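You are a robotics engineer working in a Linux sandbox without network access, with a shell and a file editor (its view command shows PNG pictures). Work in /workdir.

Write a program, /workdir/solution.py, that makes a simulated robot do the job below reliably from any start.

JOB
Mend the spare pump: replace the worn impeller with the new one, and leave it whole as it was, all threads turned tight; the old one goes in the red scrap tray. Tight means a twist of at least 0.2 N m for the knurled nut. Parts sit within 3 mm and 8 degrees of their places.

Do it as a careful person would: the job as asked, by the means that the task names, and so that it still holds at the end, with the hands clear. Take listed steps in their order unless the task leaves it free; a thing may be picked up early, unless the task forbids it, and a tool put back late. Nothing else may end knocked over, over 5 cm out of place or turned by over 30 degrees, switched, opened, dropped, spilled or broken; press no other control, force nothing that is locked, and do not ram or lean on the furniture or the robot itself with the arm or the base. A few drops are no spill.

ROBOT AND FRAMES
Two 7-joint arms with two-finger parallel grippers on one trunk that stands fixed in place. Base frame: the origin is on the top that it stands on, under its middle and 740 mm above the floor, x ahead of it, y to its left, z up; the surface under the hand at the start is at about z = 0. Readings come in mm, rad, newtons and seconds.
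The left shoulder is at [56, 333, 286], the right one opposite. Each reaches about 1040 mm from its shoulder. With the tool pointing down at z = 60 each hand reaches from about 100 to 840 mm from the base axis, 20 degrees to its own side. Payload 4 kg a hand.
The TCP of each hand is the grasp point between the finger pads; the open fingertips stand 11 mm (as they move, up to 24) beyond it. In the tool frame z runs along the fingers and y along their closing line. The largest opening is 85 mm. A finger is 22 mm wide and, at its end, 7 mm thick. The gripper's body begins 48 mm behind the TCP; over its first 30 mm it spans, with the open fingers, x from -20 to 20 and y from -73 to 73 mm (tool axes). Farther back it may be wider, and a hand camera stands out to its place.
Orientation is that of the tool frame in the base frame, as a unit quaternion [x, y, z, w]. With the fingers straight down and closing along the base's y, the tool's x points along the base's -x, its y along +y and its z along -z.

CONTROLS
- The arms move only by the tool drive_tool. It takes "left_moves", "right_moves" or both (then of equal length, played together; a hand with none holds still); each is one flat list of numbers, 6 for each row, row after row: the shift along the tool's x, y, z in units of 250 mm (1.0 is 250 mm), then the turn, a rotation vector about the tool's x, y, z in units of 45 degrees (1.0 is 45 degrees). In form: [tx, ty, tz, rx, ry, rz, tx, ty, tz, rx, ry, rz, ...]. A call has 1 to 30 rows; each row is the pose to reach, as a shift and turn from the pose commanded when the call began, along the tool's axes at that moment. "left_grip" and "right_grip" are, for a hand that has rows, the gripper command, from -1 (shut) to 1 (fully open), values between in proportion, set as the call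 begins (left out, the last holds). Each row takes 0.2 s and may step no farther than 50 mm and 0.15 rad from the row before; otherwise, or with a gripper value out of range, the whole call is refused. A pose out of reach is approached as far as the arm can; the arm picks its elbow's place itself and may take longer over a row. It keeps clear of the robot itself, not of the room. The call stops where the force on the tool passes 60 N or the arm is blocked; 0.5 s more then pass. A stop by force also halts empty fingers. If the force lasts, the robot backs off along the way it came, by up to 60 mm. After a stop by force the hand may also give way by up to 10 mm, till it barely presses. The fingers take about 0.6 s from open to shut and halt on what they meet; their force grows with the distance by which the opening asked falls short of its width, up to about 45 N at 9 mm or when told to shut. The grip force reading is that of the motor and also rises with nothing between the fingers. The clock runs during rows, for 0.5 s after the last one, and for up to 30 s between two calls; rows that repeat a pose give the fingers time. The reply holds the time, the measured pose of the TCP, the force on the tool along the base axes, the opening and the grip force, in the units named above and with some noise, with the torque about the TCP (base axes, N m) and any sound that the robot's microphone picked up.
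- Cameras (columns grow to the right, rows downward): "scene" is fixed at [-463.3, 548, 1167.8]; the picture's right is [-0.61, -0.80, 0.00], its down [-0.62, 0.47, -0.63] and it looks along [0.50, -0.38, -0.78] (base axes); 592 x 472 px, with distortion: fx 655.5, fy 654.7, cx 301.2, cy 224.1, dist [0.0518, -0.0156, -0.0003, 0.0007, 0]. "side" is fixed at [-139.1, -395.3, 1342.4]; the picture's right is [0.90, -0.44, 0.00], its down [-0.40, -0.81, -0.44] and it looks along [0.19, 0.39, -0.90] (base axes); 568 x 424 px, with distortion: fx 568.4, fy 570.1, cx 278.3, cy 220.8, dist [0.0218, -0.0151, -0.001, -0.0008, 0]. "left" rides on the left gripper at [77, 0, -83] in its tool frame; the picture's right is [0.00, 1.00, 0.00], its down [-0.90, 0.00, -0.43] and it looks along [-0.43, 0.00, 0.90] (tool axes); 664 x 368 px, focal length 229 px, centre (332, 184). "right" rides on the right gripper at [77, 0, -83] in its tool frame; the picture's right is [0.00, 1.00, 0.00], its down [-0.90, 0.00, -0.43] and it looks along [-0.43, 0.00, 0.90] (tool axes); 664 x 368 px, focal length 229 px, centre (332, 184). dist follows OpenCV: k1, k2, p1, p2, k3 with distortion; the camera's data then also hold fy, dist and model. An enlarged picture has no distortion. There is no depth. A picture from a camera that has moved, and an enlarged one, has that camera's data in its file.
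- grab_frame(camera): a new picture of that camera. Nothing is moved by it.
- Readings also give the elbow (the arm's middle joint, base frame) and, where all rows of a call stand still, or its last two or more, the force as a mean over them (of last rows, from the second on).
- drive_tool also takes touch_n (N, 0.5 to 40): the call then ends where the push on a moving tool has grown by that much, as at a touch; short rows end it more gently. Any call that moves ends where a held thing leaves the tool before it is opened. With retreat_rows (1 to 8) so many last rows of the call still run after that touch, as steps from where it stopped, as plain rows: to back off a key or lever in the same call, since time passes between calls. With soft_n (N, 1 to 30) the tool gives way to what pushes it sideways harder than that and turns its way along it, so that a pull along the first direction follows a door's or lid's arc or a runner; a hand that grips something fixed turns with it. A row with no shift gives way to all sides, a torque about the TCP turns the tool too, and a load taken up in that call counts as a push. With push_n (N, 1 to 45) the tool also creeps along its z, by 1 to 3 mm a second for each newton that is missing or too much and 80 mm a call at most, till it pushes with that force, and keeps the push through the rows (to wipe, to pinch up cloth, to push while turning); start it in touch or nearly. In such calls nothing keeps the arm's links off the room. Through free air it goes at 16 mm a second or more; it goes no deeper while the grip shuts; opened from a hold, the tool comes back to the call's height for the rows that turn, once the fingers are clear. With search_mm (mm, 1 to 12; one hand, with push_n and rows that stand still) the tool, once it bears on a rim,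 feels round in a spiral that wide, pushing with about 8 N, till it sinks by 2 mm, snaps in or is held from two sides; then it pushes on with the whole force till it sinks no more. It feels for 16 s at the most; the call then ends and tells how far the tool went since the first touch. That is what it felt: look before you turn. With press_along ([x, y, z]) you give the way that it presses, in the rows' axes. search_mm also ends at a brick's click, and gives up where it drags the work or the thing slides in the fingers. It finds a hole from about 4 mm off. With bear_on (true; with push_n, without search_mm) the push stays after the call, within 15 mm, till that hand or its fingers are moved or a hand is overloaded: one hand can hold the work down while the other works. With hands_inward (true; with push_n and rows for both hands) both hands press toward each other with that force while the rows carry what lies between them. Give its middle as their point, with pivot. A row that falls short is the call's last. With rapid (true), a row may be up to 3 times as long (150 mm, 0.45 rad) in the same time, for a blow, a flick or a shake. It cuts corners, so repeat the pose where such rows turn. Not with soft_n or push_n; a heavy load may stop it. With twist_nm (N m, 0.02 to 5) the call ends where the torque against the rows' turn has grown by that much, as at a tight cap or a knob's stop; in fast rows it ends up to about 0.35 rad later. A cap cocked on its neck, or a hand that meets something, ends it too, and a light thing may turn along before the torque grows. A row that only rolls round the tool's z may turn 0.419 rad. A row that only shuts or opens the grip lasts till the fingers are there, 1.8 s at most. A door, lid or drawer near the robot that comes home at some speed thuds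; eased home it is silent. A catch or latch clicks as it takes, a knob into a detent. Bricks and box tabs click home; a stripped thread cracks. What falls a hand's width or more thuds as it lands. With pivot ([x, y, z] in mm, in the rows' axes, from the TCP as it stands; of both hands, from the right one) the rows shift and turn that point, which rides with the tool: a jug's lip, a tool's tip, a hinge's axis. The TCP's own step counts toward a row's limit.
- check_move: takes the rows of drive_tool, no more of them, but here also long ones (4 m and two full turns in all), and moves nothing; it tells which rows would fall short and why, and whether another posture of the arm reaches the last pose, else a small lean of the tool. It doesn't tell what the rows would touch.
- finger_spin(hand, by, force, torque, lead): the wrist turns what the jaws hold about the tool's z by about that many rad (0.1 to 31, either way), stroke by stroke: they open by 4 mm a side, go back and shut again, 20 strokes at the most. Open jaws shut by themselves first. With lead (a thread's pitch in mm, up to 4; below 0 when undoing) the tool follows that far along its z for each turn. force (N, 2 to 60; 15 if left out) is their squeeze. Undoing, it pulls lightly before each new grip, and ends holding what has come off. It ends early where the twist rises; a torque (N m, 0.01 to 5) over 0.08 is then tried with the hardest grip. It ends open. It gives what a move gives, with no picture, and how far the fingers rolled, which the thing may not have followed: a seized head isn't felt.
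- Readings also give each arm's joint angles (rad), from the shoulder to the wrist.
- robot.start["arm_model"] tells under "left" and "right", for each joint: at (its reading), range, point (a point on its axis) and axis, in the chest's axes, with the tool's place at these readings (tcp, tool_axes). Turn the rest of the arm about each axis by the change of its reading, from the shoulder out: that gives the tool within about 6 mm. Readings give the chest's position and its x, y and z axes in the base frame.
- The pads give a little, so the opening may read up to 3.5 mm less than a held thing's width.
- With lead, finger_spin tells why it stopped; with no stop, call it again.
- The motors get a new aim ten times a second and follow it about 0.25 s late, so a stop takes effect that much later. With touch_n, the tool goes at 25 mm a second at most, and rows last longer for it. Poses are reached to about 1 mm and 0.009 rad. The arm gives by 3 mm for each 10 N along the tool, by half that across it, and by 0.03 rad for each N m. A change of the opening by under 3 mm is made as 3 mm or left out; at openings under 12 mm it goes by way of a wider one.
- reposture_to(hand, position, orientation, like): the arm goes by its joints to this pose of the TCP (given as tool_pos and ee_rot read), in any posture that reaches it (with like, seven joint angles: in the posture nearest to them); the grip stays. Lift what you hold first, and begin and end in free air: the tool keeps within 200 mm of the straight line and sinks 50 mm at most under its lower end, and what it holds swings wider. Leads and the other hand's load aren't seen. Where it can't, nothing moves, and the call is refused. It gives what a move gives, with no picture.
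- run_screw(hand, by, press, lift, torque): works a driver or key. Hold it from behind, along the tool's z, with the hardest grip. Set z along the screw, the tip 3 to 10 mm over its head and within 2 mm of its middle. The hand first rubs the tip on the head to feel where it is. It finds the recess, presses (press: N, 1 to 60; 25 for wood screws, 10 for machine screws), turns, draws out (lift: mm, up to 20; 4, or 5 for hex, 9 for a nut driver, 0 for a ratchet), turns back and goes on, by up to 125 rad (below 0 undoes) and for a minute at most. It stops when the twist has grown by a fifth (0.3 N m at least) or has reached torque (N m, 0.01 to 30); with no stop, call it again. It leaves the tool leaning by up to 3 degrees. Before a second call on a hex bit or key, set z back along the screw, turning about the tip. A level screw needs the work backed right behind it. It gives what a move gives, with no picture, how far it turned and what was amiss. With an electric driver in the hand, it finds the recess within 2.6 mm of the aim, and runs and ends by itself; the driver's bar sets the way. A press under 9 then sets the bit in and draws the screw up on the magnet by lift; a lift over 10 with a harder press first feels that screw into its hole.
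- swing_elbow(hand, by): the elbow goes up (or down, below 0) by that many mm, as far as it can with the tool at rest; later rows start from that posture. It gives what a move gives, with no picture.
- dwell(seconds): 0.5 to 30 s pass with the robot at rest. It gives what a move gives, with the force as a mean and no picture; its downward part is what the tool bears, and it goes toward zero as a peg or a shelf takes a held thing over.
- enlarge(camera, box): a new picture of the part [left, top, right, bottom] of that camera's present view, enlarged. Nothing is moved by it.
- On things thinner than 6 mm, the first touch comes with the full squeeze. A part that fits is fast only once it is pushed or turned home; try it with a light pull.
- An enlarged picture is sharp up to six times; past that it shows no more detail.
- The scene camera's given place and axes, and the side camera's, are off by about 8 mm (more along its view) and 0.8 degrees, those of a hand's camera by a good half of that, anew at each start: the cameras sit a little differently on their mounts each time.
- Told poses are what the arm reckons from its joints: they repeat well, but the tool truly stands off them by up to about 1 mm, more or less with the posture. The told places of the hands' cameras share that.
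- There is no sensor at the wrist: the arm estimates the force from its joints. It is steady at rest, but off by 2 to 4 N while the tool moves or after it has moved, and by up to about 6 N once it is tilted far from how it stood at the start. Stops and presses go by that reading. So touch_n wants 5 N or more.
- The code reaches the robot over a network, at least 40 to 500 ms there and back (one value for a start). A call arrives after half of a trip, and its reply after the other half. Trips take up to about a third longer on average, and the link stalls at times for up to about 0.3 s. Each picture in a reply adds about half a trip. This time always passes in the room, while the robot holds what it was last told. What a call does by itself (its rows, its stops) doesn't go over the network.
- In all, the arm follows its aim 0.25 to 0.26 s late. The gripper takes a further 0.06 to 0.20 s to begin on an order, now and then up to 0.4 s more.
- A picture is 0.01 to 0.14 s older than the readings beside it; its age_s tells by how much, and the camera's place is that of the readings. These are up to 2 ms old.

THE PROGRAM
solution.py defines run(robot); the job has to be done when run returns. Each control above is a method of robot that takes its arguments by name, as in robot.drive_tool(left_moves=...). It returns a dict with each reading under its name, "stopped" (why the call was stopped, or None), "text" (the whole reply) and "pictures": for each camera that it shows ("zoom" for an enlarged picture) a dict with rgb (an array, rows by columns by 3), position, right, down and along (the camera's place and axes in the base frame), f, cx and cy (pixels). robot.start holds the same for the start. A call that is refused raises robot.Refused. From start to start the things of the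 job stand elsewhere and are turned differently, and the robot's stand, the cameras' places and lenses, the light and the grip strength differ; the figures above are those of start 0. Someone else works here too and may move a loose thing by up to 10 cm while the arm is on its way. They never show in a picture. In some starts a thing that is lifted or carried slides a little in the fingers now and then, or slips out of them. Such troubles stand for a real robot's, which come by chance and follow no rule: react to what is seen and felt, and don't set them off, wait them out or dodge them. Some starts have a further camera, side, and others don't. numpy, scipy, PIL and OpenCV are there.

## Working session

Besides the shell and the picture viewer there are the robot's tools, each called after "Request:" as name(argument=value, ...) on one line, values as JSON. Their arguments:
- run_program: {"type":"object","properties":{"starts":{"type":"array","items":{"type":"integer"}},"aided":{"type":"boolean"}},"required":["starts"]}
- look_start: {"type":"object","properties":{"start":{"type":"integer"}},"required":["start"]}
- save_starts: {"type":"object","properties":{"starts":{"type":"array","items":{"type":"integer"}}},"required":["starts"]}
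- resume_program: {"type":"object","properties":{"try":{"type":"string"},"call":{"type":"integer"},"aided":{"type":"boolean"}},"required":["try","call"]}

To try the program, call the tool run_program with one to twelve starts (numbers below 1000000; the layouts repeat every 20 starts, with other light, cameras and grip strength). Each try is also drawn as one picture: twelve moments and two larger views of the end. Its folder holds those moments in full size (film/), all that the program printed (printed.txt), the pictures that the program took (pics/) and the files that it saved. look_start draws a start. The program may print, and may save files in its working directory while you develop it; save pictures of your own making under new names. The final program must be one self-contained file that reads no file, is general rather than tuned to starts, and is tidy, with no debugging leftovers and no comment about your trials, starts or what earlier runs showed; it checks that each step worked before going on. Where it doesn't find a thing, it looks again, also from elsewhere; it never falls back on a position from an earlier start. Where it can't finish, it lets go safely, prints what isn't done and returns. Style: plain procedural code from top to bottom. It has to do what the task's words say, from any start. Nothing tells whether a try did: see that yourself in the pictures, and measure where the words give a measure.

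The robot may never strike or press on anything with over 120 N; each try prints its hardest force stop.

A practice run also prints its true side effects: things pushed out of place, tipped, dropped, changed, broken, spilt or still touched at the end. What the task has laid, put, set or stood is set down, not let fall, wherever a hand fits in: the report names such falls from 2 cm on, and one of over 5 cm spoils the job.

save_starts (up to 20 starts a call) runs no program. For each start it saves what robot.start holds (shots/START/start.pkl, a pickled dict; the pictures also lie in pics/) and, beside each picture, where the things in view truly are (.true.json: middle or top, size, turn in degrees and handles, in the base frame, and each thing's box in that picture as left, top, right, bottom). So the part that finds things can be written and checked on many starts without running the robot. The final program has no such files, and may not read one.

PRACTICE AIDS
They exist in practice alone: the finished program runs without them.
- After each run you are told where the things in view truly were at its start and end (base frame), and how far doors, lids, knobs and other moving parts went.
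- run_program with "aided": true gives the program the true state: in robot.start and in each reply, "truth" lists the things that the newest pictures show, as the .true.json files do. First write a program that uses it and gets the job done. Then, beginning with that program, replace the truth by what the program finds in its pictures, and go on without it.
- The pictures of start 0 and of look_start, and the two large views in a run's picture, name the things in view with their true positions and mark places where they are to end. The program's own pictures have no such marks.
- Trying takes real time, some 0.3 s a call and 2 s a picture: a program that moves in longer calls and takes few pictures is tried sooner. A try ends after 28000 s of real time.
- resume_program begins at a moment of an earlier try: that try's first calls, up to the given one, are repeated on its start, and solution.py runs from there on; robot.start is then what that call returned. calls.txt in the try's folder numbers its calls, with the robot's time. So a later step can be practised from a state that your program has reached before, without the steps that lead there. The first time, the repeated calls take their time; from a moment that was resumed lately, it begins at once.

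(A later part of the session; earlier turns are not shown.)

```bash
cd /workdir; python3 -c "
import json,pickle,glob
for i in range(20):
    s=pickle.load(open(f'shots/{i}/start.pkl','rb'))
    print('==',i,list(s['pictures']), s['left_tool_pos'],s['right_tool_pos'], s['chest position'] if 'chest position' in s else '')
    seen={}
    for f in glob.glob(f'shots/{i}/pics/*.true.json'):
        t=json.load(open(f))
        for th in (t if isinstance(t,list) else t['things']):
            th=dict(th); th.pop('box',None); th.pop('box_px',None)
            seen[json.dumps(th)]=1
    for k in sorted(seen): print('  ',k)
" | head -230
```

```text
== 0 ['scene', 'right', 'left', 'side'] [435.6, 325.6, 366.2] [455.0, -66.5, 291.1] [-0.0, -0.0, 285.5]
   {"name": "knurled nut", "centre": [156.0, 50.0, 63.0], "size": [26.0, 26.0, 15.0], "yaw": -90.0, "tilt": 0, "foot_top_z": [56.0, 71.0]}
   {"name": "knurled nut", "centre": [237.0, 3.0, 63.0], "size": [26.0, 26.0, 15.0], "yaw": -90.0, "tilt": 0, "foot_top_z": [56.0, 71.0]}
   {"name": "knurled nut", "centre": [237.0, 97.0, 63.0], "size": [26.0, 26.0, 15.0], "yaw": -90.0, "tilt": 0, "foot_top_z": [56.0, 71.0]}
   {"name": "leaflet", "centre": [499.0, 138.0, 133.0], "size": [420.0, 193.0, 265.0], "yaw": -86.0, "tilt": 0, "foot_top_z": [0.0, 265.0]}
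   {"name": "new impeller", "centre": [49.0, 183.0, 13.0], "size": [54.0, 54.0, 26.0], "yaw": 33.0, "tilt": 0, "foot_top_z": [0.0, 26.0]}
   {"name": "parts box", "centre": [560.0, 490.0, 58.0], "size": [150.0, 130.0, 115.0], "yaw": -85.0, "tilt": 0, "foot_top_z": [0.0, 115.0]}
   {"name": "pump cover", "centre": [200.0, 50.0, 66.0], "size": [117.0, 112.0, 36.0], "yaw": -90.0, "tilt": 0, "foot_top_z": [48.0, 84.0]}
   {"name": "red scrap tray", "top": [190.0, -220.0, 4.0], "size": [104.0, 134.0], "yaw": -90.0}
   {"name": "scrap tray", "centre": [190.0, -220.0, 15.0], "size": [120.0, 150.0, 30.0], "yaw": -90.0, "tilt": 0, "foot_top_z": [0.0, 30.0]}
   {"name": "wear plate", "centre": [210.0, 50.0, 53.0], "size": [68.0, 68.0, 18.0], "yaw": -90.0, "tilt": 0, "foot_top_z": [44.0, 62.0]}
== 1 ['scene', 'right', 'left', 'side'] [425.0, 611.7, 333.5] [372.8, 47.8, 334.1] [0.0, 0.0, 286.0]
   {"name": "knurled nut", "centre": [106.0, 200.0, 63.0], "size": [26.0, 26.0, 15.0], "yaw": -90.0, "tilt": 0, "foot_top_z": [56.0, 71.0]}
   {"name": "knurled nut", "centre": [187.0, 153.0, 63.0], "size": [26.0, 26.0, 15.0], "yaw": -90.0, "tilt": 0, "foot_top_z": [56.0, 71.0]}
   {"name": "knurled nut", "centre": [187.0, 247.0, 63.0], "size": [26.0, 26.0, 15.0], "yaw": -90.0, "tilt": 0, "foot_top_z": [56.0, 71.0]}
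   {"name": "leaflet", "centre": [462.0, 185.0, 133.0], "size": [420.0, 193.0, 265.0], "yaw": -81.0, "tilt": 0, "foot_top_z": [0.0, 265.0]}
   {"name": "new impeller", "centre": [51.0, 122.0, 13.0], "size": [54.0, 54.0, 26.0], "yaw": -166.0, "tilt": 0, "foot_top_z": [0.0, 26.0]}
   {"name": "parts box", "centre": [510.0, 640.0, 58.0], "size": [150.0, 130.0, 115.0], "yaw": -85.0, "tilt": 0, "foot_top_z": [0.0, 115.0]}
   {"name": "pump cover", "centre": [150.0, 200.0, 66.0], "size": [117.0, 112.0, 36.0], "yaw": -90.0, "tilt": 0, "foot_top_z": [48.0, 84.0]}
   {"name": "red scrap tray", "top": [140.0, -70.0, 4.0], "size": [104.0, 134.0], "yaw": -90.0}
   {"name": "scrap tray", "centre": [140.0, -70.0, 15.0], "size": [120.0, 150.0, 30.0], "yaw": -90.0, "tilt": 0, "foot_top_z": [0.0, 30.0]}
   {"name": "wear plate", "centre": [160.0, 200.0, 53.0], "size": [68.0, 68.0, 18.0], "yaw": -90.0, "tilt": 0, "foot_top_z": [44.0, 62.0]}
   {"name": "worn impeller", "centre": [160.0, 200.0, 45.0], "size": [54.0, 54.0, 26.0], "yaw": -90.0, "tilt": 0, "foot_top_z": [32.0, 58.0]}
== 2 ['scene', 'right', 'left', 'side'] [456.0, -59.2, 374.2] [459.5, -587.6, 315.6] [0.1, -0.0, 285.8]
   {"name": "knurled nut", "centre": [206.0, -200.0, 63.0], "size": [26.0, 26.0, 15.0], "yaw": -90.0, "tilt": 0, "foot_top_z": [56.0, 71.0]}
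   {"name": "knurled nut", "centre": [287.0, -153.0, 63.0], "size": [26.0, 26.0, 15.0], "yaw": -90.0, "tilt": 0, "foot_top_z": [56.0, 71.0]}
   {"name": "knurled nut", "centre": [287.0, -247.0, 63.0], "size": [26.0, 26.0, 15.0], "yaw": -90.0, "tilt": 0, "foot_top_z": [56.0, 71.0]}
   {"name": "leaflet", "centre": [568.0, -264.0, 133.0], "size": [420.0, 193.0, 265.0], "yaw": -100.0, "tilt": 0, "foot_top_z": [0.0, 265.0]}
   {"name": "new impeller", "centre": [205.0, 98.0, 13.0], "size": [54.0, 54.0, 26.0], "yaw": -63.0, "tilt": 0, "foot_top_z": [0.0, 26.0]}
   {"name": "pump cover", "centre": [250.0, -200.0, 66.0], "size": [117.0, 112.0, 36.0], "yaw": -90.0, "tilt": 0, "foot_top_z": [48.0, 84.0]}
   {"name": "red scrap tray", "top": [240.0, -470.0, 4.0], "size": [104.0, 134.0], "yaw": -90.0}
   {"name": "scrap tray", "centre": [240.0, -470.0, 15.0], "size": [120.0, 150.0, 30.0], "yaw": -90.0, "tilt": 0, "foot_top_z": [0.0, 30.0]}
   {"name": "thread tape", "centre": [620.0, -680.0, 8.0], "size": [52.0, 49.0, 16.0], "yaw": -90.0, "tilt": 0, "foot_top_z": [0.0, 16.0]}
   {"name": "wear plate", "centre": [260.0, -200.0, 53.0], "size": [68.0, 68.0, 18.0], "yaw": -90.0, "tilt": 0, "foot_top_z": [44.0, 62.0]}
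   {"name": "worn impeller", "centre": [260.0, -200.0, 45.0], "size": [54.0, 54.0, 26.0], "yaw": -90.0, "tilt": 0, "foot_top_z": [32.0, 58.0]}
== 3 ['scene', 'right', 'left', 'side'] [477.1, 260.9, 317.5] [447.9, -103.9, 293.1] [-0.0, -0.0, 285.9]
   {"name": "knurled nut", "centre": [156.0, 50.0, 63.0], "size": [26.0, 26.0, 15.0], "yaw": -90.0, "tilt": 0, "foot_top_z": [56.0, 71.0]}
   {"name": "knurled nut", "centre": [237.0, 3.0, 63.0], "size": [26.0, 26.0, 15.0], "yaw": -90.0, "tilt": 0, "foot_top_z": [56.0, 71.0]}
   {"name": "knurled nut", "centre": [237.0, 97.0, 63.0], "size": [26.0, 26.0, 15.0], "yaw": -90.0, "tilt": 0, "foot_top_z": [56.0, 71.0]}
   {"name": "leaflet", "centre": [520.0, -39.0, 133.0], "size": [420.0, 193.0, 265.0], "yaw": -90.0, "tilt": 0, "foot_top_z": [0.0, 265.0]}
   {"name": "new impeller", "centre": [142.0, 188.0, 13.0], "size": [54.0, 54.0, 26.0], "yaw": 124.0, "tilt": 0, "foot_top_z": [0.0, 26.0]}
   {"name": "parts box", "centre": [560.0, 490.0, 58.0], "size": [150.0, 130.0, 115.0], "yaw": -85.0, "tilt": 0, "foot_top_z": [0.0, 115.0]}
   {"name": "pump cover", "centre": [200.0, 50.0, 66.0], "size": [117.0, 112.0, 36.0], "yaw": -90.0, "tilt": 0, "foot_top_z": [48.0, 84.0]}
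   {"name": "red scrap tray", "top": [190.0, -220.0, 4.0], "size": [104.0, 134.0], "yaw": -90.0}
   {"name": "scrap tray", "centre": [190.0, -220.0, 15.0], "size": [120.0, 150.0, 30.0], "yaw": -90.0, "tilt": 0, "foot_top_z": [0.0, 30.0]}
   {"name": "wear plate", "centre": [210.0, 50.0, 53.0], "size": [68.0, 68.0, 18.0], "yaw": -90.0, "tilt": 0, "foot_top_z": [44.0, 62.0]}
== 4 ['scene', 'right', 'left', 'side'] [525.5, 297.6, 265.8] [428.6, -167.2, 365.3] [0.1, -0.1, 285.9]
   {"name": "knurled nut", "centre": [156.0, 50.0, 63.0], "size": [26.0, 26.0, 15.0], "yaw": -90.0, "tilt": 0, "foot_top_z": [56.0, 71.0]}
   {"name": "knurled nut", "centre": [237.0, 3.0, 63.0], "size": [26.0, 26.0, 15.0], "yaw": -90.0, "tilt": 0, "foot_top_z": [56.0, 71.0]}
   {"name": "knurled nut", "centre": [237.0, 97.0, 63.0], "size": [26.0, 26.0, 15.0], "yaw": -90.0, "tilt": 0, "foot_top_z": [56.0, 71.0]}
   {"name": "leaflet", "centre": [502.0, 4.0, 133.0], "size": [420.0, 193.0, 265.0], "yaw": -95.0, "tilt": 0, "foot_top_z": [0.0, 265.0]}
   {"name": "new impeller", "centre": [321.0, 176.0, 13.0], "size": [54.0, 54.0, 26.0], "yaw": -171.0, "tilt": 0, "foot_top_z": [0.0, 26.0]}
   {"name": "parts box", "centre": [560.0, 490.0, 58.0], "size": [150.0, 130.0, 115.0], "yaw": -85.0, "tilt": 0, "foot_top_z": [0.0, 115.0]}
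   {"name": "pump cover", "centre": [200.0, 50.0, 66.0], "size": [117.0, 112.0, 36.0], "yaw": -90.0, "tilt": 0, "foot_top_z": [48.0, 84.0]}
   {"name": "red scrap tray", "top": [190.0, -220.0, 4.0], "size": [104.0, 134.0], "yaw": -90.0}
   {"name": "scrap tray", "centre": [190.0, -220.0, 15.0], "size": [120.0, 150.0, 30.0], "yaw": -90.0, "tilt": 0, "foot_top_z": [0.0, 30.0]}
   {"name": "wear plate", "centre": [210.0, 50.0, 53.0], "size": [68.0, 68.0, 18.0], "yaw": -90.0, "tilt": 0, "foot_top_z": [44.0, 62.0]}
   {"name": "worn impeller", "centre": [210.0, 50.0, 45.0], "size": [54.0, 54.0, 26.0], "yaw": -90.0, "tilt": 0, "foot_top_z": [32.0, 58.0]}
== 5 ['scene', 'right', 'left', 'side'] [424.5, 495.9, 313.2] [376.0, 13.7, 370.9] [0.0, -0.1, 285.9]
   {"name": "knurled nut", "centre": [156.0, 200.0, 63.0], "size": [26.0, 26.0, 15.0], "yaw": -90.0, "tilt": 0, "foot_top_z": [56.0, 71.0]}
   {"name": "knurled nut", "centre": [237.0, 153.0, 63.0], "size": [26.0, 26.0, 15.0], "yaw": -90.0, "tilt": 0, "foot_top_z": [56.0, 71.0]}
   {"name": "knurled nut", "centre": [237.0, 247.0, 63.0], "size": [26.0, 26.0, 15.0], "yaw": -90.0, "tilt": 0, "foot_top_z": [56.0, 71.0]}
   {"name": "leaflet", "centre": [498.0, 198.0, 133.0], "size": [420.0, 193.0, 265.0], "yaw": -93.0, "tilt": 0, "foot_top_z": [0.0, 265.0]}
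   {"name": "new impeller", "centre": [329.0, 435.0, 13.0], "size": [54.0, 54.0, 26.0], "yaw": -163.0, "tilt": 0, "foot_top_z": [0.0, 26.0]}
   {"name": "parts box", "centre": [560.0, 640.0, 58.0], "size": [150.0, 130.0, 115.0], "yaw": -85.0, "tilt": 0, "foot_top_z": [0.0, 115.0]}
   {"name": "pump cover", "centre": [200.0, 200.0, 66.0], "size": [117.0, 112.0, 36.0], "yaw": -90.0, "tilt": 0, "foot_top_z": [48.0, 84.0]}
   {"name": "red scrap tray", "top": [190.0, -70.0, 4.0], "size": [104.0, 134.0], "yaw": -90.0}
   {"name": "scrap tray", "centre": [190.0, -70.0, 15.0], "size": [120.0, 150.0, 30.0], "yaw": -90.0, "tilt": 0, "foot_top_z": [0.0, 30.0]}
   {"name": "wear plate", "centre": [210.0, 200.0, 53.0], "size": [68.0, 68.0, 18.0], "yaw": -90.0, "tilt": 0, "foot_top_z": [44.0, 62.0]}
   {"name": "worn impeller", "centre": [210.0, 200.0, 45.0], "size": [54.0, 54.0, 26.0], "yaw": -90.0, "tilt": 0, "foot_top_z": [32.0, 58.0]}
== 6 ['scene', 'right', 'left', 'side'] [499.6, 379.1, 335.6] [368.9, -72.6, 358.1] [0.0, -0.1, 285.8]
   {"name": "knurled nut", "centre": [156.0, 50.0, 63.0], "size": [26.0, 26.0, 15.0], "yaw": -90.0, "tilt": 0, "foot_top_z": [56.0, 71.0]}
   {"name": "knurled nut", "centre": [237.0, 3.0, 63.0], "size": [26.0, 26.0, 15.0], "yaw": -90.0, "tilt": 0, "foot_top_z": [56.0, 71.0]}
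   {"name": "knurled nut", "centre": [237.0, 97.0, 63.0], "size": [26.0, 26.0, 15.0], "yaw": -90.0, "tilt": 0, "foot_top_z": [56.0, 71.0]}
   {"name": "leaflet", "centre": [495.0, -69.0, 133.0], "size": [420.0, 193.0, 265.0], "yaw": -96.0, "tilt": 0, "foot_top_z": [0.0, 265.0]}
   {"name": "new impeller", "centre": [179.0, 196.0, 13.0], "size": [54.0, 54.0, 26.0], "yaw": 90.0, "tilt": 0, "foot_top_z": [0.0, 26.0]}
   {"name": "parts box", "centre": [560.0, 490.0, 58.0], "size": [150.0, 130.0, 115.0], "yaw": -85.0, "tilt": 0, "foot_top_z": [0.0, 115.0]}
   {"name": "pump cover", "centre": [200.0, 50.0, 66.0], "size": [117.0, 112.0, 36.0], "yaw": -90.0, "tilt": 0, "foot_top_z": [48.0, 84.0]}
   {"name": "red scrap tray", "top": [190.0, -220.0, 4.0], "size": [104.0, 134.0], "yaw": -90.0}
   {"name": "scrap tray", "centre": [190.0, -220.0, 15.0], "size": [120.0, 150.0, 30.0], "yaw": -90.0, "tilt": 0, "foot_top_z": [0.0, 30.0]}
   {"name": "wear plate", "centre": [210.0, 50.0, 53.0], "size": [68.0, 68.0, 18.0], "yaw": -90.0, "tilt": 0, "foot_top_z": [44.0, 62.0]}
   {"name": "worn impeller", "centre": [210.0, 50.0, 45.0], "size": [54.0, 54.0, 26.0], "yaw": -90.0, "tilt": 0, "foot_top_z": [32.0, 58.0]}
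== 7 ['scene', 'right', 'left', 'side'] [397.1, 484.4, 373.4] [374.6, 31.9, 361.0] [0.1, 0.0, 285.8]
   {"name": "knurled nut", "centre": [252.0, 173.0, 63.0], "size": [26.0, 26.0, 15.0], "yaw": -135.0, "tilt": 0, "foot_top_z": [56.0, 71.0]}
   {"name": "knurled nut", "centre": [276.0, 82.0, 63.0], "size": [26.0, 26.0, 15.0], "yaw": -135.0, "tilt": 0, "foot_top_z": [56.0, 71.0]}
   {"name": "knurled nut", "centre": [342.0, 148.0, 63.0], "size": [26.0, 26.0, 15.0], "yaw": -135.0, "tilt": 0, "foot_top_z": [56.0, 71.0]}
   {"name": "leaflet", "centre": [512.0, -48.0, 133.0], "size": [420.0, 193.0, 265.0], "yaw": -128.0, "tilt": 0, "foot_top_z": [0.0, 265.0]}
   {"name": "new impeller", "centre": [567.0, 372.0, 13.0], "size": [54.0, 54.0, 26.0], "yaw": -170.0, "tilt": 0, "foot_top_z": [0.0, 26.0]}
   {"name": "pump cover", "centre": [283.0, 141.0, 66.0], "size": [117.0, 112.0, 36.0], "yaw": -135.0, "tilt": 0, "foot_top_z": [48.0, 84.0]}
   {"name": "red scrap tray", "top": [209.0, 260.0, 4.0], "size": [104.0, 134.0], "yaw": 135.0}
   {"name": "wear plate", "centre": [290.0, 134.0, 53.0], "size": [68.0, 68.0, 18.0], "yaw": -135.0, "tilt": 0, "foot_top_z": [44.0, 62.0]}
   {"name": "worn impeller", "centre": [290.0, 134.0, 45.0], "size": [54.0, 54.0, 26.0], "yaw": -135.0, "tilt": 0, "foot_top_z": [32.0, 58.0]}
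== 8 ['scene', 'right', 'left', 'side'] [456.4, -56.5, 374.8] [413.1, -628.9, 316.6] [-0.0, -0.0, 285.9]
   {"name": "knurled nut", "centre": [206.0, -200.0, 63.0], "size": [26.0, 26.0, 15.0], "yaw": -90.0, "tilt": 0, "foot_top_z": [56.0, 71.0]}
   {"name": "knurled nut", "centre": [287.0, -153.0, 63.0], "size": [26.0, 26.0, 15.0], "yaw": -90.0, "tilt": 0, "foot_top_z": [56.0, 71.0]}
   {"name": "knurled nut", "centre": [287.0, -247.0, 63.0], "size": [26.0, 26.0, 15.0], "yaw": -90.0, "tilt": 0, "foot_top_z": [56.0, 71.0]}
   {"name": "leaflet", "centre": [562.0, -157.0, 133.0], "size": [420.0, 193.0, 265.0], "yaw": -91.0, "tilt": 0, "foot_top_z": [0.0, 265.0]}
   {"name": "new impeller", "centre": [120.0, 1.0, 13.0], "size": [54.0, 54.0, 26.0], "yaw": -98.0, "tilt": 0, "foot_top_z": [0.0, 26.0]}
   {"name": "pump cover", "centre": [250.0, -200.0, 66.0], "size": [117.0, 112.0, 36.0], "yaw": -90.0, "tilt": 0, "foot_top_z": [48.0, 84.0]}
   {"name": "red scrap tray", "top": [240.0, -470.0, 4.0], "size": [104.0, 134.0], "yaw": -90.0}
   {"name": "scrap tray", "centre": [240.0, -470.0, 15.0], "size": [120.0, 150.0, 30.0], "yaw": -90.0, "tilt": 0, "foot_top_z": [0.0, 30.0]}
   {"name": "thread tape", "centre": [620.0, -680.0, 8.0], "size": [52.0, 49.0, 16.0], "yaw": -90.0, "tilt": 0, "foot_top_z": [0.0, 16.0]}
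   {"name": "wear plate", "centre": [260.0, -200.0, 53.0], "size": [68.0, 68.0, 18.0], "yaw": -90.0, "tilt": 0, "foot_top_z": [44.0, 62.0]}
== 9 ['scene', 'right', 'left', 'side'] [456.5, 51.5, 374.3] [417.9, -467.4, 265.1] [0.1, -0.1, 286.1]
   {"name": "knurled nut", "centre": [287.0, -208.0, 63.0], "size": [26.0, 26.0, 15.0], "yaw": -45.0, "tilt": 0, "foot_top_z": [56.0, 71.0]}
   {"name": "knurled nut", "centre": [311.0, -118.0, 63.0], "size": [26.0, 26.0, 15.0], "yaw": -45.0, "tilt": 0, "foot_top_z": [56.0, 71.0]}
   {"name": "knurled nut", "centre": [377.0, -184.0, 63.0], "size": [26.0, 26.0, 15.0], "yaw": -45.0, "tilt": 0, "foot_top_z": [56.0, 71.0]}
   {"name": "leaflet", "centre": [573.0, -28.0, 133.0], "size": [420.0, 193.0, 265.0], "yaw": -55.0, "tilt": 0, "foot_top_z": [0.0, 265.0]}
   {"name": "new impeller", "centre": [297.0, 102.0, 13.0], "size": [54.0, 54.0, 26.0], "yaw": 48.0, "tilt": 0, "foot_top_z": [0.0, 26.0]}
   {"name": "pump cover", "centre": [318.0, -177.0, 66.0], "size": [117.0, 112.0, 36.0], "yaw": -45.0, "tilt": 0, "foot_top_z": [48.0, 84.0]}
   {"name": "red scrap tray", "top": [502.0, -375.0, 4.0], "size": [104.0, 134.0], "yaw": -45.0}
   {"name": "scrap tray", "centre": [502.0, -375.0, 15.0], "size": [120.0, 150.0, 30.0], "yaw": -45.0, "tilt": 0, "foot_top_z": [0.0, 30.0]}
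   {"name": "wear plate", "centre": [325.0, -170.0, 53.0], "size": [68.0, 68.0, 18.0], "yaw": -45.0, "tilt": 0, "foot_top_z": [44.0, 62.0]}
< truncated lines 114-118 >
...op_z": [56.0, 71.0]}
   {"name": "leaflet", "centre": [499.0, 160.0, 133.0], "size": [420.0, 193.0, 265.0], "yaw": -90.0, "tilt": 0, "foot_top_z": [0.0, 265.0]}
   {"name": "new impeller", "centre": [199.0, 274.0, 13.0], "size": [54.0, 54.0, 26.0], "yaw": 133.0, "tilt": 0, "foot_top_z": [0.0, 26.0]}
   {"name": "parts box", "centre": [560.0, 490.0, 58.0], "size": [150.0, 130.0, 115.0], "yaw": -85.0, "tilt": 0, "foot_top_z": [0.0, 115.0]}
   {"name": "pump cover", "centre": [200.0, 50.0, 66.0], "size": [117.0, 112.0, 36.0], "yaw": -90.0, "tilt": 0, "foot_top_z": [48.0, 84.0]}
   {"name": "red scrap tray", "top": [190.0, -220.0, 4.0], "size": [104.0, 134.0], "yaw": -90.0}
   {"name": "scrap tray", "centre": [190.0, -220.0, 15.0], "size": [120.0, 150.0, 30.0], "yaw": -90.0, "tilt": 0, "foot_top_z": [0.0, 30.0]}
   {"name": "wear plate", "centre": [210.0, 50.0, 53.0], "size": [68.0, 68.0, 18.0], "yaw": -90.0, "tilt": 0, "foot_top_z": [44.0, 62.0]}
   {"name": "worn impeller", "centre": [210.0, 50.0, 45.0], "size": [54.0, 54.0, 26.0], "yaw": -90.0, "tilt": 0, "foot_top_z": [32.0, 58.0]}
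== 11 ['scene', 'right', 'left', 'side'] [429.2, 618.4, 269.7] [371.3, 61.7, 339.6] [-0.0, 0.1, 285.8]
   {"name": "knurled nut", "centre": [156.0, 250.0, 63.0], "size": [26.0, 26.0, 15.0], "yaw": -90.0, "tilt": 0, "foot_top_z": [56.0, 71.0]}
   {"name": "knurled nut", "centre": [237.0, 203.0, 63.0], "size": [26.0, 26.0, 15.0], "yaw": -90.0, "tilt": 0, "foot_top_z": [56.0, 71.0]}
   {"name": "knurled nut", "centre": [237.0, 297.0, 63.0], "size": [26.0, 26.0, 15.0], "yaw": -90.0, "tilt": 0, "foot_top_z": [56.0, 71.0]}
   {"name": "leaflet", "centre": [543.0, 247.0, 133.0], "size": [420.0, 193.0, 265.0], "yaw": -91.0, "tilt": 0, "foot_top_z": [0.0, 265.0]}
   {"name": "new impeller", "centre": [318.0, 496.0, 13.0], "size": [54.0, 54.0, 26.0], "yaw": -111.0, "tilt": 0, "foot_top_z": [0.0, 26.0]}
   {"name": "parts box", "centre": [560.0, 690.0, 58.0], "size": [150.0, 130.0, 115.0], "yaw": -85.0, "tilt": 0, "foot_top_z": [0.0, 115.0]}
   {"name": "pump cover", "centre": [200.0, 250.0, 66.0], "size": [117.0, 112.0, 36.0], "yaw": -90.0, "tilt": 0, "foot_top_z": [48.0, 84.0]}
   {"name": "red scrap tray", "top": [190.0, -20.0, 4.0], "size": [104.0, 134.0], "yaw": -90.0}
   {"name": "scrap tray", "centre": [190.0, -20.0, 15.0], "size": [120.0, 150.0, 30.0], "yaw": -90.0, "tilt": 0, "foot_top_z": [0.0, 30.0]}
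   {"name": "wear plate", "centre": [210.0, 250.0, 53.0], "size": [68.0, 68.0, 18.0], "yaw": -90.0, "tilt": 0, "foot_top_z": [44.0, 62.0]}
   {"name": "worn impeller", "centre": [210.0, 250.0, 45.0], "size": [54.0, 54.0, 26.0], "yaw": -90.0, "tilt": 0, "foot_top_z": [32.0, 58.0]}
== 12 ['scene', 'right', 'left', 'side'] [413.0, 470.8, 280.2] [371.7, 56.8, 244.5] [0.0, 0.0, 285.9]
   {"name": "knurled nut", "centre": [156.0, 250.0, 63.0], "size": [26.0, 26.0, 15.0], "yaw": -90.0, "tilt": 0, "foot_top_z": [56.0, 71.0]}
   {"name": "knurled nut", "centre": [237.0, 203.0, 63.0], "size": [26.0, 26.0, 15.0], "yaw": -90.0, "tilt": 0, "foot_top_z": [56.0, 71.0]}
   {"name": "knurled nut", "centre": [237.0, 297.0, 63.0], "size": [26.0, 26.0, 15.0], "yaw": -90.0, "tilt": 0, "foot_top_z": [56.0, 71.0]}
   {"name": "leaflet", "centre": [521.0, 168.0, 133.0], "size": [420.0, 193.0, 265.0], "yaw": -93.0, "tilt": 0, "foot_top_z": [0.0, 265.0]}
   {"name": "new impeller", "centre": [292.0, 443.0, 13.0], "size": [54.0, 54.0, 26.0], "yaw": 56.0, "tilt": 0, "foot_top_z": [0.0, 26.0]}
   {"name": "parts box", "centre": [560.0, 690.0, 58.0], "size": [150.0, 130.0, 115.0], "yaw": -85.0, "tilt": 0, "foot_top_z": [0.0, 115.0]}
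   {"name": "pump cover", "centre": [200.0, 250.0, 66.0], "size": [117.0, 112.0, 36.0], "yaw": -90.0, "tilt": 0, "foot_top_z": [48.0, 84.0]}
   {"name": "red scrap tray", "top": [190.0, -20.0, 4.0], "size": [104.0, 134.0], "yaw": -90.0}
   {"name": "scrap tray", "centre": [190.0, -20.0, 15.0], "size": [120.0, 150.0, 30.0], "yaw": -90.0, "tilt": 0, "foot_top_z": [0.0, 30.0]}
   {"name": "thread tape", "centre": [570.0, -230.0, 8.0], "size": [52.0, 49.0, 16.0], "yaw": -90.0, "tilt": 0, "foot_top_z": [0.0, 16.0]}
   {"name": "wear plate", "centre": [210.0, 250.0, 53.0], "size": [68.0, 68.0, 18.0], "yaw": -90.0, "tilt": 0, "foot_top_z": [44.0, 62.0]}
   {"name": "worn impeller", "centre": [210.0, 250.0, 45.0], "size": [54.0, 54.0, 26.0], "yaw": -90.0, "tilt": 0, "foot_top_z": [32.0, 58.0]}
== 13 ['scene', 'right', 'left', 'side'] [459.0, 291.3, 308.3] [456.6, -56.0, 275.6] [-0.1, -0.3, 285.6]
   {"name": "knurled nut", "centre": [156.0, 50.0, 63.0], "size": [26.0, 26.0, 15.0], "yaw": -90.0, "tilt": 0, "foot_top_z": [56.0, 71.0]}
   {"name": "knurled nut", "centre": [237.0, 3.0, 63.0], "size": [26.0, 26.0, 15.0], "yaw": -90.0, "tilt": 0, "foot_top_z": [56.0, 71.0]}
   {"name": "knurled nut", "centre": [237.0, 97.0, 63.0], "size": [26.0, 26.0, 15.0], "yaw": -90.0, "tilt": 0, "foot_top_z": [56.0, 71.0]}
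   {"name": "leaflet", "centre": [502.0, 42.0, 133.0], "size": [420.0, 193.0, 265.0], "yaw": -98.0, "tilt": 0, "foot_top_z": [0.0, 265.0]}
   {"name": "new impeller", "centre": [357.0, 330.0, 13.0], "size": [54.0, 54.0, 26.0], "yaw": 176.0, "tilt": 0, "foot_top_z": [0.0, 26.0]}
   {"name": "parts box", "centre": [560.0, 490.0, 58.0], "size": [150.0, 130.0, 115.0], "yaw": -85.0, "tilt": 0, "foot_top_z": [0.0, 115.0]}
   {"name": "pump cover", "centre": [200.0, 50.0, 66.0], "size": [117.0, 112.0, 36.0], "yaw": -90.0, "tilt": 0, "foot_top_z": [48.0, 84.0]}
   {"name": "red scrap tray", "top": [190.0, -220.0, 4.0], "size": [104.0, 134.0], "yaw": -90.0}
   {"name": "scrap tray", "centre": [190.0, -220.0, 15.0], "size": [120.0, 150.0, 30.0], "yaw": -90.0, "tilt": 0, "foot_top_z": [0.0, 30.0]}
   {"name": "wear plate", "centre": [210.0, 50.0, 53.0], "size": [68.0, 68.0, 18.0], "yaw": -90.0, "tilt": 0, "foot_top_z": [44.0, 62.0]}
   {"name": "worn impeller", "centre": [210.0, 50.0, 45.0], "size": [54.0, 54.0, 26.0], "yaw": -90.0, "tilt": 0, "foot_top_z": [32.0, 58.0]}
== 14 ['scene', 'right', 'left', 'side'] [453.4, 300.1, 308.6] [449.2, -96.6, 305.6] [0.1, 0.0, 285.9]
   {"name": "knurled nut", "centre": [156.0, 50.0, 63.0], "size": [26.0, 26.0, 15.0], "yaw": -90.0, "tilt": 0, "foot_top_z": [56.0, 71.0]}
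   {"name": "knurled nut", "centre": [237.0, 3.0, 63.0], "size": [26.0, 26.0, 15.0], "yaw": -90.0, "tilt": 0, "foot_top_z": [56.0, 71.0]}
   {"name": "knurled nut", "centre": [237.0, 97.0, 63.0], "size": [26.0, 26.0, 15.0], "yaw": -90.0, "tilt": 0, "foot_top_z": [56.0, 71.0]}
   {"name": "leaflet", "centre": [500.0, -39.0, 133.0], "size": [420.0, 193.0, 265.0], "yaw": -99.0, "tilt": 0, "foot_top_z": [0.0, 265.0]}
   {"name": "new impeller", "centre": [266.0, 219.0, 13.0], "size": [54.0, 54.0, 26.0], "yaw": -166.0, "tilt": 0, "foot_top_z": [0.0, 26.0]}
   {"name": "parts box", "centre": [560.0, 490.0, 58.0], "size": [150.0, 130.0, 115.0], "yaw": -85.0, "tilt": 0, "foot_top_z": [0.0, 115.0]}
   {"name": "pump cover", "centre": [200.0, 50.0, 66.0], "size": [117.0, 112.0, 36.0], "yaw": -90.0, "tilt": 0, "foot_top_z": [48.0, 84.0]}
   {"name": "red scrap tray", "top": [190.0, -220.0, 4.0], "size": [104.0, 134.0], "yaw": -90.0}
   {"name": "scrap tray", "centre": [190.0, -220.0, 15.0], "size": [120.0, 150.0, 30.0], "yaw": -90.0, "tilt": 0, "foot_top_z": [0.0, 30.0]}
   {"name": "wear plate", "centre": [210.0, 50.0, 53.0], "size": [68.0, 68.0, 18.0], "yaw": -90.0, "tilt": 0, "foot_top_z": [44.0, 62.0]}
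   {"name": "worn impeller", "centre": [210.0, 50.0, 45.0], "size": [54.0, 54.0, 26.0], "yaw": -90.0, "tilt": 0, "foot_top_z": [32.0, 58.0]}
== 15 ['scene', 'right', 'left', 'side'] [498.3, 402.6, 315.8] [451.0, -89.3, 315.2] [-0.1, -0.0, 285.8]
   {"name": "knurled nut", "centre": [156.0, 50.0, 63.0], "size": [26.0, 26.0, 15.0], "yaw": -90.0, "tilt": 0, "foot_top_z": [56.0, 71.0]}
   {"name": "knurled nut", "centre": [237.0, 3.0, 63.0], "size": [26.0, 26.0, 15.0], "yaw": -90.0, "tilt": 0, "foot_top_z": [56.0, 71.0]}
   {"name": "knurled nut", "centre": [237.0, 97.0, 63.0], "size": [26.0, 26.0, 15.0], "yaw": -90.0, "tilt": 0, "foot_top_z": [56.0, 71.0]}
   {"name": "leaflet", "centre": [533.0, 21.0, 133.0], "size": [420.0, 193.0, 265.0], "yaw": -95.0, "tilt": 0, "foot_top_z": [0.0, 265.0]}
   {"name": "new impeller", "centre": [330.0, 382.0, 13.0], "size": [54.0, 54.0, 26.0], "yaw": 144.0, "tilt": 0, "foot_top_z": [0.0, 26.0]}
   {"name": "parts box", "centre": [560.0, 490.0, 58.0], "size": [150.0, 130.0, 115.0], "yaw": -85.0, "tilt": 0, "foot_top_z": [0.0, 115.0]}
   {"name": "pump cover", "centre": [200.0, 50.0, 66.0], "size": [117.0, 112.0, 36.0], "yaw": -90.0, "tilt": 0, "foot_top_z": [48.0, 84.0]}
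   {"name": "red scrap tray", "top": [190.0, -220.0, 4.0], "size": [104.0, 134.0], "yaw": -90.0}
   {"name": "scrap tray", "centre": [190.0, -220.0, 15.0], "size": [120.0, 150.0, 30.0], "yaw": -90.0, "tilt": 0, "foot_top_z": [0.0, 30.0]}
   {"name": "wear plate", "centre": [210.0, 50.0, 53.0], "size": [68.0, 68.0, 18.0], "yaw": -90.0, "tilt": 0, "foot_top_z": [44.0, 62.0]}
   {"name": "worn impeller", "centre": [210.0, 50.0, 45.0], "size": [54.0, 54.0, 26.0], "yaw": -90.0, "tilt": 0, "foot_top_z": [32.0, 58.0]}
== 16 ['scene', 'right', 'left', 'side'] [455.2, 296.4, 270.2] [358.8, -113.1, 369.5] [-0.1, 0.0, 285.8]
   {"name": "knurled nut", "centre": [156.0, 50.0, 63.0], "size": [26.0, 26.0, 15.0], "yaw": -90.0, "tilt": 0, "foot_top_z": [56.0, 71.0]}
   {"name": "knurled nut", "centre": [237.0, 3.0, 63.0], "size": [26.0, 26.0, 15.0], "yaw": -90.0, "tilt": 0, "foot_top_z": [56.0, 71.0]}
   {"name": "knurled nut", "centre": [237.0, 97.0, 63.0], "size": [26.0, 26.0, 15.0], "yaw": -90.0, "tilt": 0, "foot_top_z": [56.0, 71.0]}
   {"name": "leaflet", "centre": [489.0, 32.0, 133.0], "size": [420.0, 193.0, 265.0], "yaw": -88.0, "tilt": 0, "foot_top_z": [0.0, 265.0]}
   {"name": "new impeller", "centre": [291.0, 234.0, 13.0], "size": [54.0, 54.0, 26.0], "yaw": 106.0, "tilt": 0, "foot_top_z": [0.0, 26.0]}
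   {"name": "parts box", "centre": [560.0, 490.0, 58.0], "size": [150.0, 130.0, 115.0], "yaw": -85.0, "tilt": 0, "foot_top_z": [0.0, 115.0]}
   {"name": "pump cover", "centre": [200.0, 50.0, 66.0], "size": [117.0, 112.0, 36.0], "yaw": -90.0, "tilt": 0, "foot_top_z": [48.0, 84.0]}
   {"name": "red scrap tray", "top": [190.0, -220.0, 4.0], "size": [104.0, 134.0], "yaw": -90.0}
   {"name": "scrap tray", "centre": [190.0, -220.0, 15.0], "size": [120.0, 150.0, 30.0], "yaw": -90.0, "tilt": 0, "foot_top_z": [0.0, 30.0]}
   {"name": "wear plate", "centre": [210.0, 50.0, 53.0], "size": [68.0, 68.0, 18.0], "yaw": -90.0, "tilt": 0, "foot_top_z": [44.0, 62.0]}
   {"name": "worn impeller", "centre": [210.0, 50.0, 45.0], "size": [54.0, 54.0, 26.0], "yaw": -90.0, "tilt": 0, "foot_top_z": [32.0, 58.0]}
== 17 ['scene', 'right', 'left', 'side'] [382.2, 257.3, 351.4] [364.2, -92.3, 343.3] [-0.0, 0.0, 285.9]
   {"name": "knurled nut", "centre": [156.0, 50.0, 63.0], "size": [26.0, 26.0, 15.0], "yaw": -90.0, "tilt": 0, "foot_top_z": [56.0, 71.0]}
   {"name": "knurled nut", "centre": [237.0, 3.0, 63.0], "size": [26.0, 26.0, 15.0], "yaw": -90.0, "tilt": 0, "foot_top_z": [56.0, 71.0]}
   {"name": "knurled nut", "centre": [237.0, 97.0, 63.0], "size": [26.0, 26.0, 15.0], "yaw": -90.0, "tilt": 0, "foot_top_z": [56.0, 71.0]}
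   {"name": "leaflet", "centre": [495.0, -21.0, 133.0], "size": [420.0, 193.0, 265.0], "yaw": -93.0, "tilt": 0, "foot_top_z": [0.0, 265.0]}
   {"name": "new impeller", "centre": [268.0, 204.0, 13.0], "size": [54.0, 54.0, 26.0], "yaw": 56.0, "tilt": 0, "foot_top_z": [0.0, 26.0]}
   {"name": "parts box", "centre": [560.0, 490.0, 58.0], "size": [150.0, 130.0, 115.0], "yaw": -85.0, "tilt": 0, "foot_top_z": [0.0, 115.0]}
   {"name": "pump cover", "centre": [200.0, 50.0, 66.0], "size": [117.0, 112.0, 36.0], "yaw": -90.0, "tilt": 0, "foot_top_z": [48.0, 84.0]}
   {"name": "red scrap tray", "top": [190.0, -220.0, 4.0], "size": [104.0, 134.0], "yaw": -90.0}
   {"name": "scrap tray", "centre": [190.0, -220.0, 15.0], "size": [120.0, 150.0, 30.0], "yaw": -90.0, "tilt": 0, "foot_top_z": [0.0, 30.0]}
   {"name": "wear plate", "centre": [210.0, 50.0, 53.0], "size": [68.0, 68.0, 18.0], "yaw": -90.0, "tilt": 0, "foot_top_z": [44.0, 62.0]}
   {"name": "worn impeller", "centre": [210.0, 50.0, 45.0], "size": [54.0, 54.0, 26.0], "yaw": -90.0, "tilt": 0, "foot_top_z": [32.0, 58.0]}
== 18 ['scene', 'right', 'left', 'side'] [382.6, 256.2, 350.7] [432.6, -154.5, 285.3] [0.0, 0.1, 285.8]
   {"name": "knurled nut", "centre": [156.0, 50.0, 63.0], "size": [26.0, 26.0, 15.0], "yaw": -90.0, "tilt": 0, "foot_top_z": [56.0, 71.0]}
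   {"name": "knurled nut", "centre": [237.0, 3.0, 63.0], "size": [26.0, 26.0, 15.0], "yaw": -90.0, "tilt": 0, "foot_top_z": [56.0, 71.0]}
   {"name": "knurled nut", "centre": [237.0, 97.0, 63.0], "size": [26.0, 26.0, 15.0], "yaw": -90.0, "tilt": 0, "foot_top_z": [56.0, 71.0]}
   {"name": "leaflet", "centre": [537.0, 182.0, 133.0], "size": [420.0, 193.0, 265.0], "yaw": -89.0, "tilt": 0, "foot_top_z": [0.0, 265.0]}
   {"name": "new impeller", "centre": [75.0, 158.0, 13.0], "size": [54.0, 54.0, 26.0], "yaw": -65.0, "tilt": 0, "foot_top_z": [0.0, 26.0]}
   {"name": "parts box", "centre": [560.0, 490.0, 58.0], "size": [150.0, 130.0, 115.0], "yaw": -85.0, "tilt": 0, "foot_top_z": [0.0, 115.0]}
   {"name": "pump cover", "centre": [200.0, 50.0, 66.0], "size": [117.0, 112.0, 36.0], "yaw": -90.0, "tilt": 0, "foot_top_z": [48.0, 84.0]}
   {"name": "red scrap tray", "top": [190.0, -220.0, 4.0], "size": [104.0, 134.0], "yaw": -90.0}
   {"name": "scrap tray", "centre": [190.0, -220.0, 15.0], "size": [120.0, 150.0, 30.0], "yaw": -90.0, "tilt": 0, "foot_top_z": [0.0, 30.0]}
   {"name": "thread tape", "centre": [570.0, -430.0, 8.0], "size": [52.0, 49.0, 16.0], "yaw": -90.0, "tilt": 0, "foot_top_z": [0.0, 16.0]}
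   {"name": "wear plate", "centre": [210.0, 50.0, 53.0], "size": [68.0, 68.0, 18.0], "yaw": -90.0, "tilt": 0, "foot_top_z": [44.0, 62.0]}
== 19 ['scene', 'right', 'left', 'side'] [471.6, 269.9, 279.2] [452.3, -82.5, 330.6] [0.1, -0.0, 285.7]
   {"name": "knurled nut", "centre": [156.0, 50.0, 63.0], "size": [26.0, 26.0, 15.0], "yaw": -90.0, "tilt": 0, "foot_top_z": [56.0, 71.0]}
   {"name": "knurled nut", "centre": [237.0, 3.0, 63.0], "size": [26.0, 26.0, 15.0], "yaw": -90.0, "tilt": 0, "foot_top_z": [56.0, 71.0]}
   {"name": "knurled nut", "centre": [237.0, 97.0, 63.0], "size": [26.0, 26.0, 15.0], "yaw": -90.0, "tilt": 0, "foot_top_z": [56.0, 71.0]}
   {"name": "leaflet", "centre": [493.0, 66.0, 133.0], "size": [420.0, 193.0, 265.0], "yaw": -79.0, "tilt": 0, "foot_top_z": [0.0, 265.0]}
   {"name": "new impeller", "centre": [248.0, 205.0, 13.0], "size": [54.0, 54.0, 26.0], "yaw": 180.0, "tilt": 0, "foot_top_z": [0.0, 26.0]}
   {"name": "parts box", "centre": [560.0, 490.0, 58.0], "size": [150.0, 130.0, 115.0], "yaw": -85.0, "tilt": 0, "foot_top_z": [0.0, 115.0]}
```

```bash
cd /workdir; mkdir -p dev view; cat > dev/tab.py <<'E'
import json,pickle,glob
for i in range(20):
    s=pickle.load(open(f'shots/{i}/start.pkl','rb'))
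    d={}
    for f in glob.glob(f'shots/{i}/pics/*.true.json'):
        for th in json.load(open(f))['things']:
            d[th['name']]=(th.get('centre',th.get('top'))[:2],th['yaw'])
    print(i,'pump',d.get('wear plate'),'new',d.get('new impeller'),'tray',d.get('red scrap tray'),'leaf',d.get('leaflet'),'box',d.get('parts box'), 'cam',s['pictures']['scene']['position'],s['pictures']['side']['position'], set(d)-{'wear plate','new impeller','red scrap tray','leaflet','parts box','knurled nut','pump cover','scrap tray','worn impeller'})
E
python3 dev/tab.py
python3 -c "
from PIL import Image
for cam in ['scene','side']:
  for k in range(2):
    ims=[Image.open(f'shots/{i}/pics/000_{cam}.png') for i in range(k*10,k*10+10)]
    W=Image.new('RGB',(4*500,3*400))
    for j,im in enumerate(ims):
        im=im.copy(); im.thumbnail((500,400)); W.paste(im,((j%4)*500,(j//4)*400))
    W.save(f'view/{cam}{k}.png')
"
```

```text
0 pump ([210.0, 50.0], -90.0) new ([49.0, 183.0], 33.0) tray ([190.0, -220.0], -90.0) leaf ([499.0, 138.0], -86.0) box ([560.0, 490.0], -85.0) cam [-463.3  548.  1167.8] [-139.1 -395.3 1342.4] set()
1 pump ([160.0, 200.0], -90.0) new ([51.0, 122.0], -166.0) tray ([140.0, -70.0], -90.0) leaf ([462.0, 185.0], -81.0) box ([510.0, 640.0], -85.0) cam [ -39.5 -404.6  856. ] [-255.2  223.1 1429.7] set()
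2 pump ([260.0, -200.0], -90.0) new ([205.0, 98.0], -63.0) tray ([240.0, -470.0], -90.0) leaf ([568.0, -264.0], -100.0) box None cam [-58.5 393.9 783.1] [ -71.4   90.9 1365.8] {'thread tape'}
3 pump ([210.0, 50.0], -90.0) new ([142.0, 188.0], 124.0) tray ([190.0, -220.0], -90.0) leaf ([520.0, -39.0], -90.0) box ([560.0, 490.0], -85.0) cam [865.1  97.9 699.1] [-138.5  529.8  775.8] set()
4 pump ([210.0, 50.0], -90.0) new ([321.0, 176.0], -171.0) tray ([190.0, -220.0], -90.0) leaf ([502.0, 4.0], -95.0) box ([560.0, 490.0], -85.0) cam [ 48.  471.3 888.1] [-220.2 -168.4 1294.7] set()
5 pump ([210.0, 200.0], -90.0) new ([329.0, 435.0], -163.0) tray ([190.0, -70.0], -90.0) leaf ([498.0, 198.0], -93.0) box ([560.0, 640.0], -85.0) cam [-188.  -362.5  725.9] [ -80.2  160.4 1001.6] set()
6 pump ([210.0, 50.0], -90.0) new ([179.0, 196.0], 90.0) tray ([190.0, -220.0], -90.0) leaf ([495.0, -69.0], -96.0) box ([560.0, 490.0], -85.0) cam [875.9 359.3 713.7] [ -64.7  156.1 1037.6] set()
7 pump ([290.0, 134.0], -135.0) new ([567.0, 372.0], -170.0) tray ([209.0, 260.0], 135.0) leaf ([512.0, -48.0], -128.0) box None cam [-258.5   63.2  799.7] [ 432.9  136.8 1040.5] set()
8 pump ([260.0, -200.0], -90.0) new ([120.0, 1.0], -98.0) tray ([240.0, -470.0], -90.0) leaf ([562.0, -157.0], -91.0) box None cam [-275.   386.7 1118.7] [-240.8 -347.8 1356.4] {'thread tape'}
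9 pump ([325.0, -170.0], -45.0) new ([297.0, 102.0], 48.0) tray ([502.0, -375.0], -45.0) leaf ([573.0, -28.0], -55.0) box None cam [ 722.6 -581.2  814.6] [  26.7 -106.3  947.4] set()
10 pump ([210.0, 50.0], -90.0) new ([199.0, 274.0], 133.0) tray ([190.0, -220.0], -90.0) leaf ([499.0, 160.0], -90.0) box ([560.0, 490.0], -85.0) cam [-141.7 -443.7  827.2] [-135.2  139.9 1005.1] set()
11 pump ([210.0, 250.0], -90.0) new ([318.0, 496.0], -111.0) tray ([190.0, -20.0], -90.0) leaf ([543.0, 247.0], -91.0) box ([560.0, 690.0], -85.0) cam [ 52.4 946.3 717.7] [ 198.5   59.2 1031.7] set()
12 pump ([210.0, 250.0], -90.0) new ([292.0, 443.0], 56.0) tray ([190.0, -20.0], -90.0) leaf ([521.0, 168.0], -93.0) box ([560.0, 690.0], -85.0) cam [-137.  -276.4  749.8] [363.3 261.4 973.8] {'thread tape'}
13 pump ([210.0, 50.0], -90.0) new ([357.0, 330.0], 176.0) tray ([190.0, -220.0], -90.0) leaf ([502.0, 42.0], -98.0) box ([560.0, 490.0], -85.0) cam [-357.9 -370.   661.1] [-41.2 265.1 967.5] set()
14 pump ([210.0, 50.0], -90.0) new ([266.0, 219.0], -166.0) tray ([190.0, -220.0], -90.0) leaf ([500.0, -39.0], -99.0) box ([560.0, 490.0], -85.0) cam [-199.3 -404.9  803.5] [-122.2  251.4 1314.7] set()
15 pump ([210.0, 50.0], -90.0) new ([330.0, 382.0], 144.0) tray ([190.0, -220.0], -90.0) leaf ([533.0, 21.0], -95.0) box ([560.0, 490.0], -85.0) cam [-211.7 -323.1  860.4] [ 267.5  174.4 1426.6] set()
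16 pump ([210.0, 50.0], -90.0) new ([291.0, 234.0], 106.0) tray ([190.0, -220.0], -90.0) leaf ([489.0, 32.0], -88.0) box ([560.0, 490.0], -85.0) cam [-189.4  573.4 1158.6] [-53.7 -74.9 981.3] set()
17 pump ([210.0, 50.0], -90.0) new ([268.0, 204.0], 56.0) tray ([190.0, -220.0], -90.0) leaf ([495.0, -21.0], -93.0) box ([560.0, 490.0], -85.0) cam [-243.8  729.7  990.3] [  3.8 -63.6 986.7] set()
18 pump ([210.0, 50.0], -90.0) new ([75.0, 158.0], -65.0) tray ([190.0, -220.0], -90.0) leaf ([537.0, 182.0], -89.0) box ([560.0, 490.0], -85.0) cam [-270.8 -447.   832.9] [-127.6  235.9 1021.6] {'thread tape'}
19 pump ([210.0, 50.0], -90.0) new ([248.0, 205.0], 180.0) tray ([190.0, -220.0], -90.0) leaf ([493.0, 66.0], -79.0) box ([560.0, 490.0], -85.0) cam [-210.9  351.5  813.7] [   3.9 -231.9  961.5] set()
```

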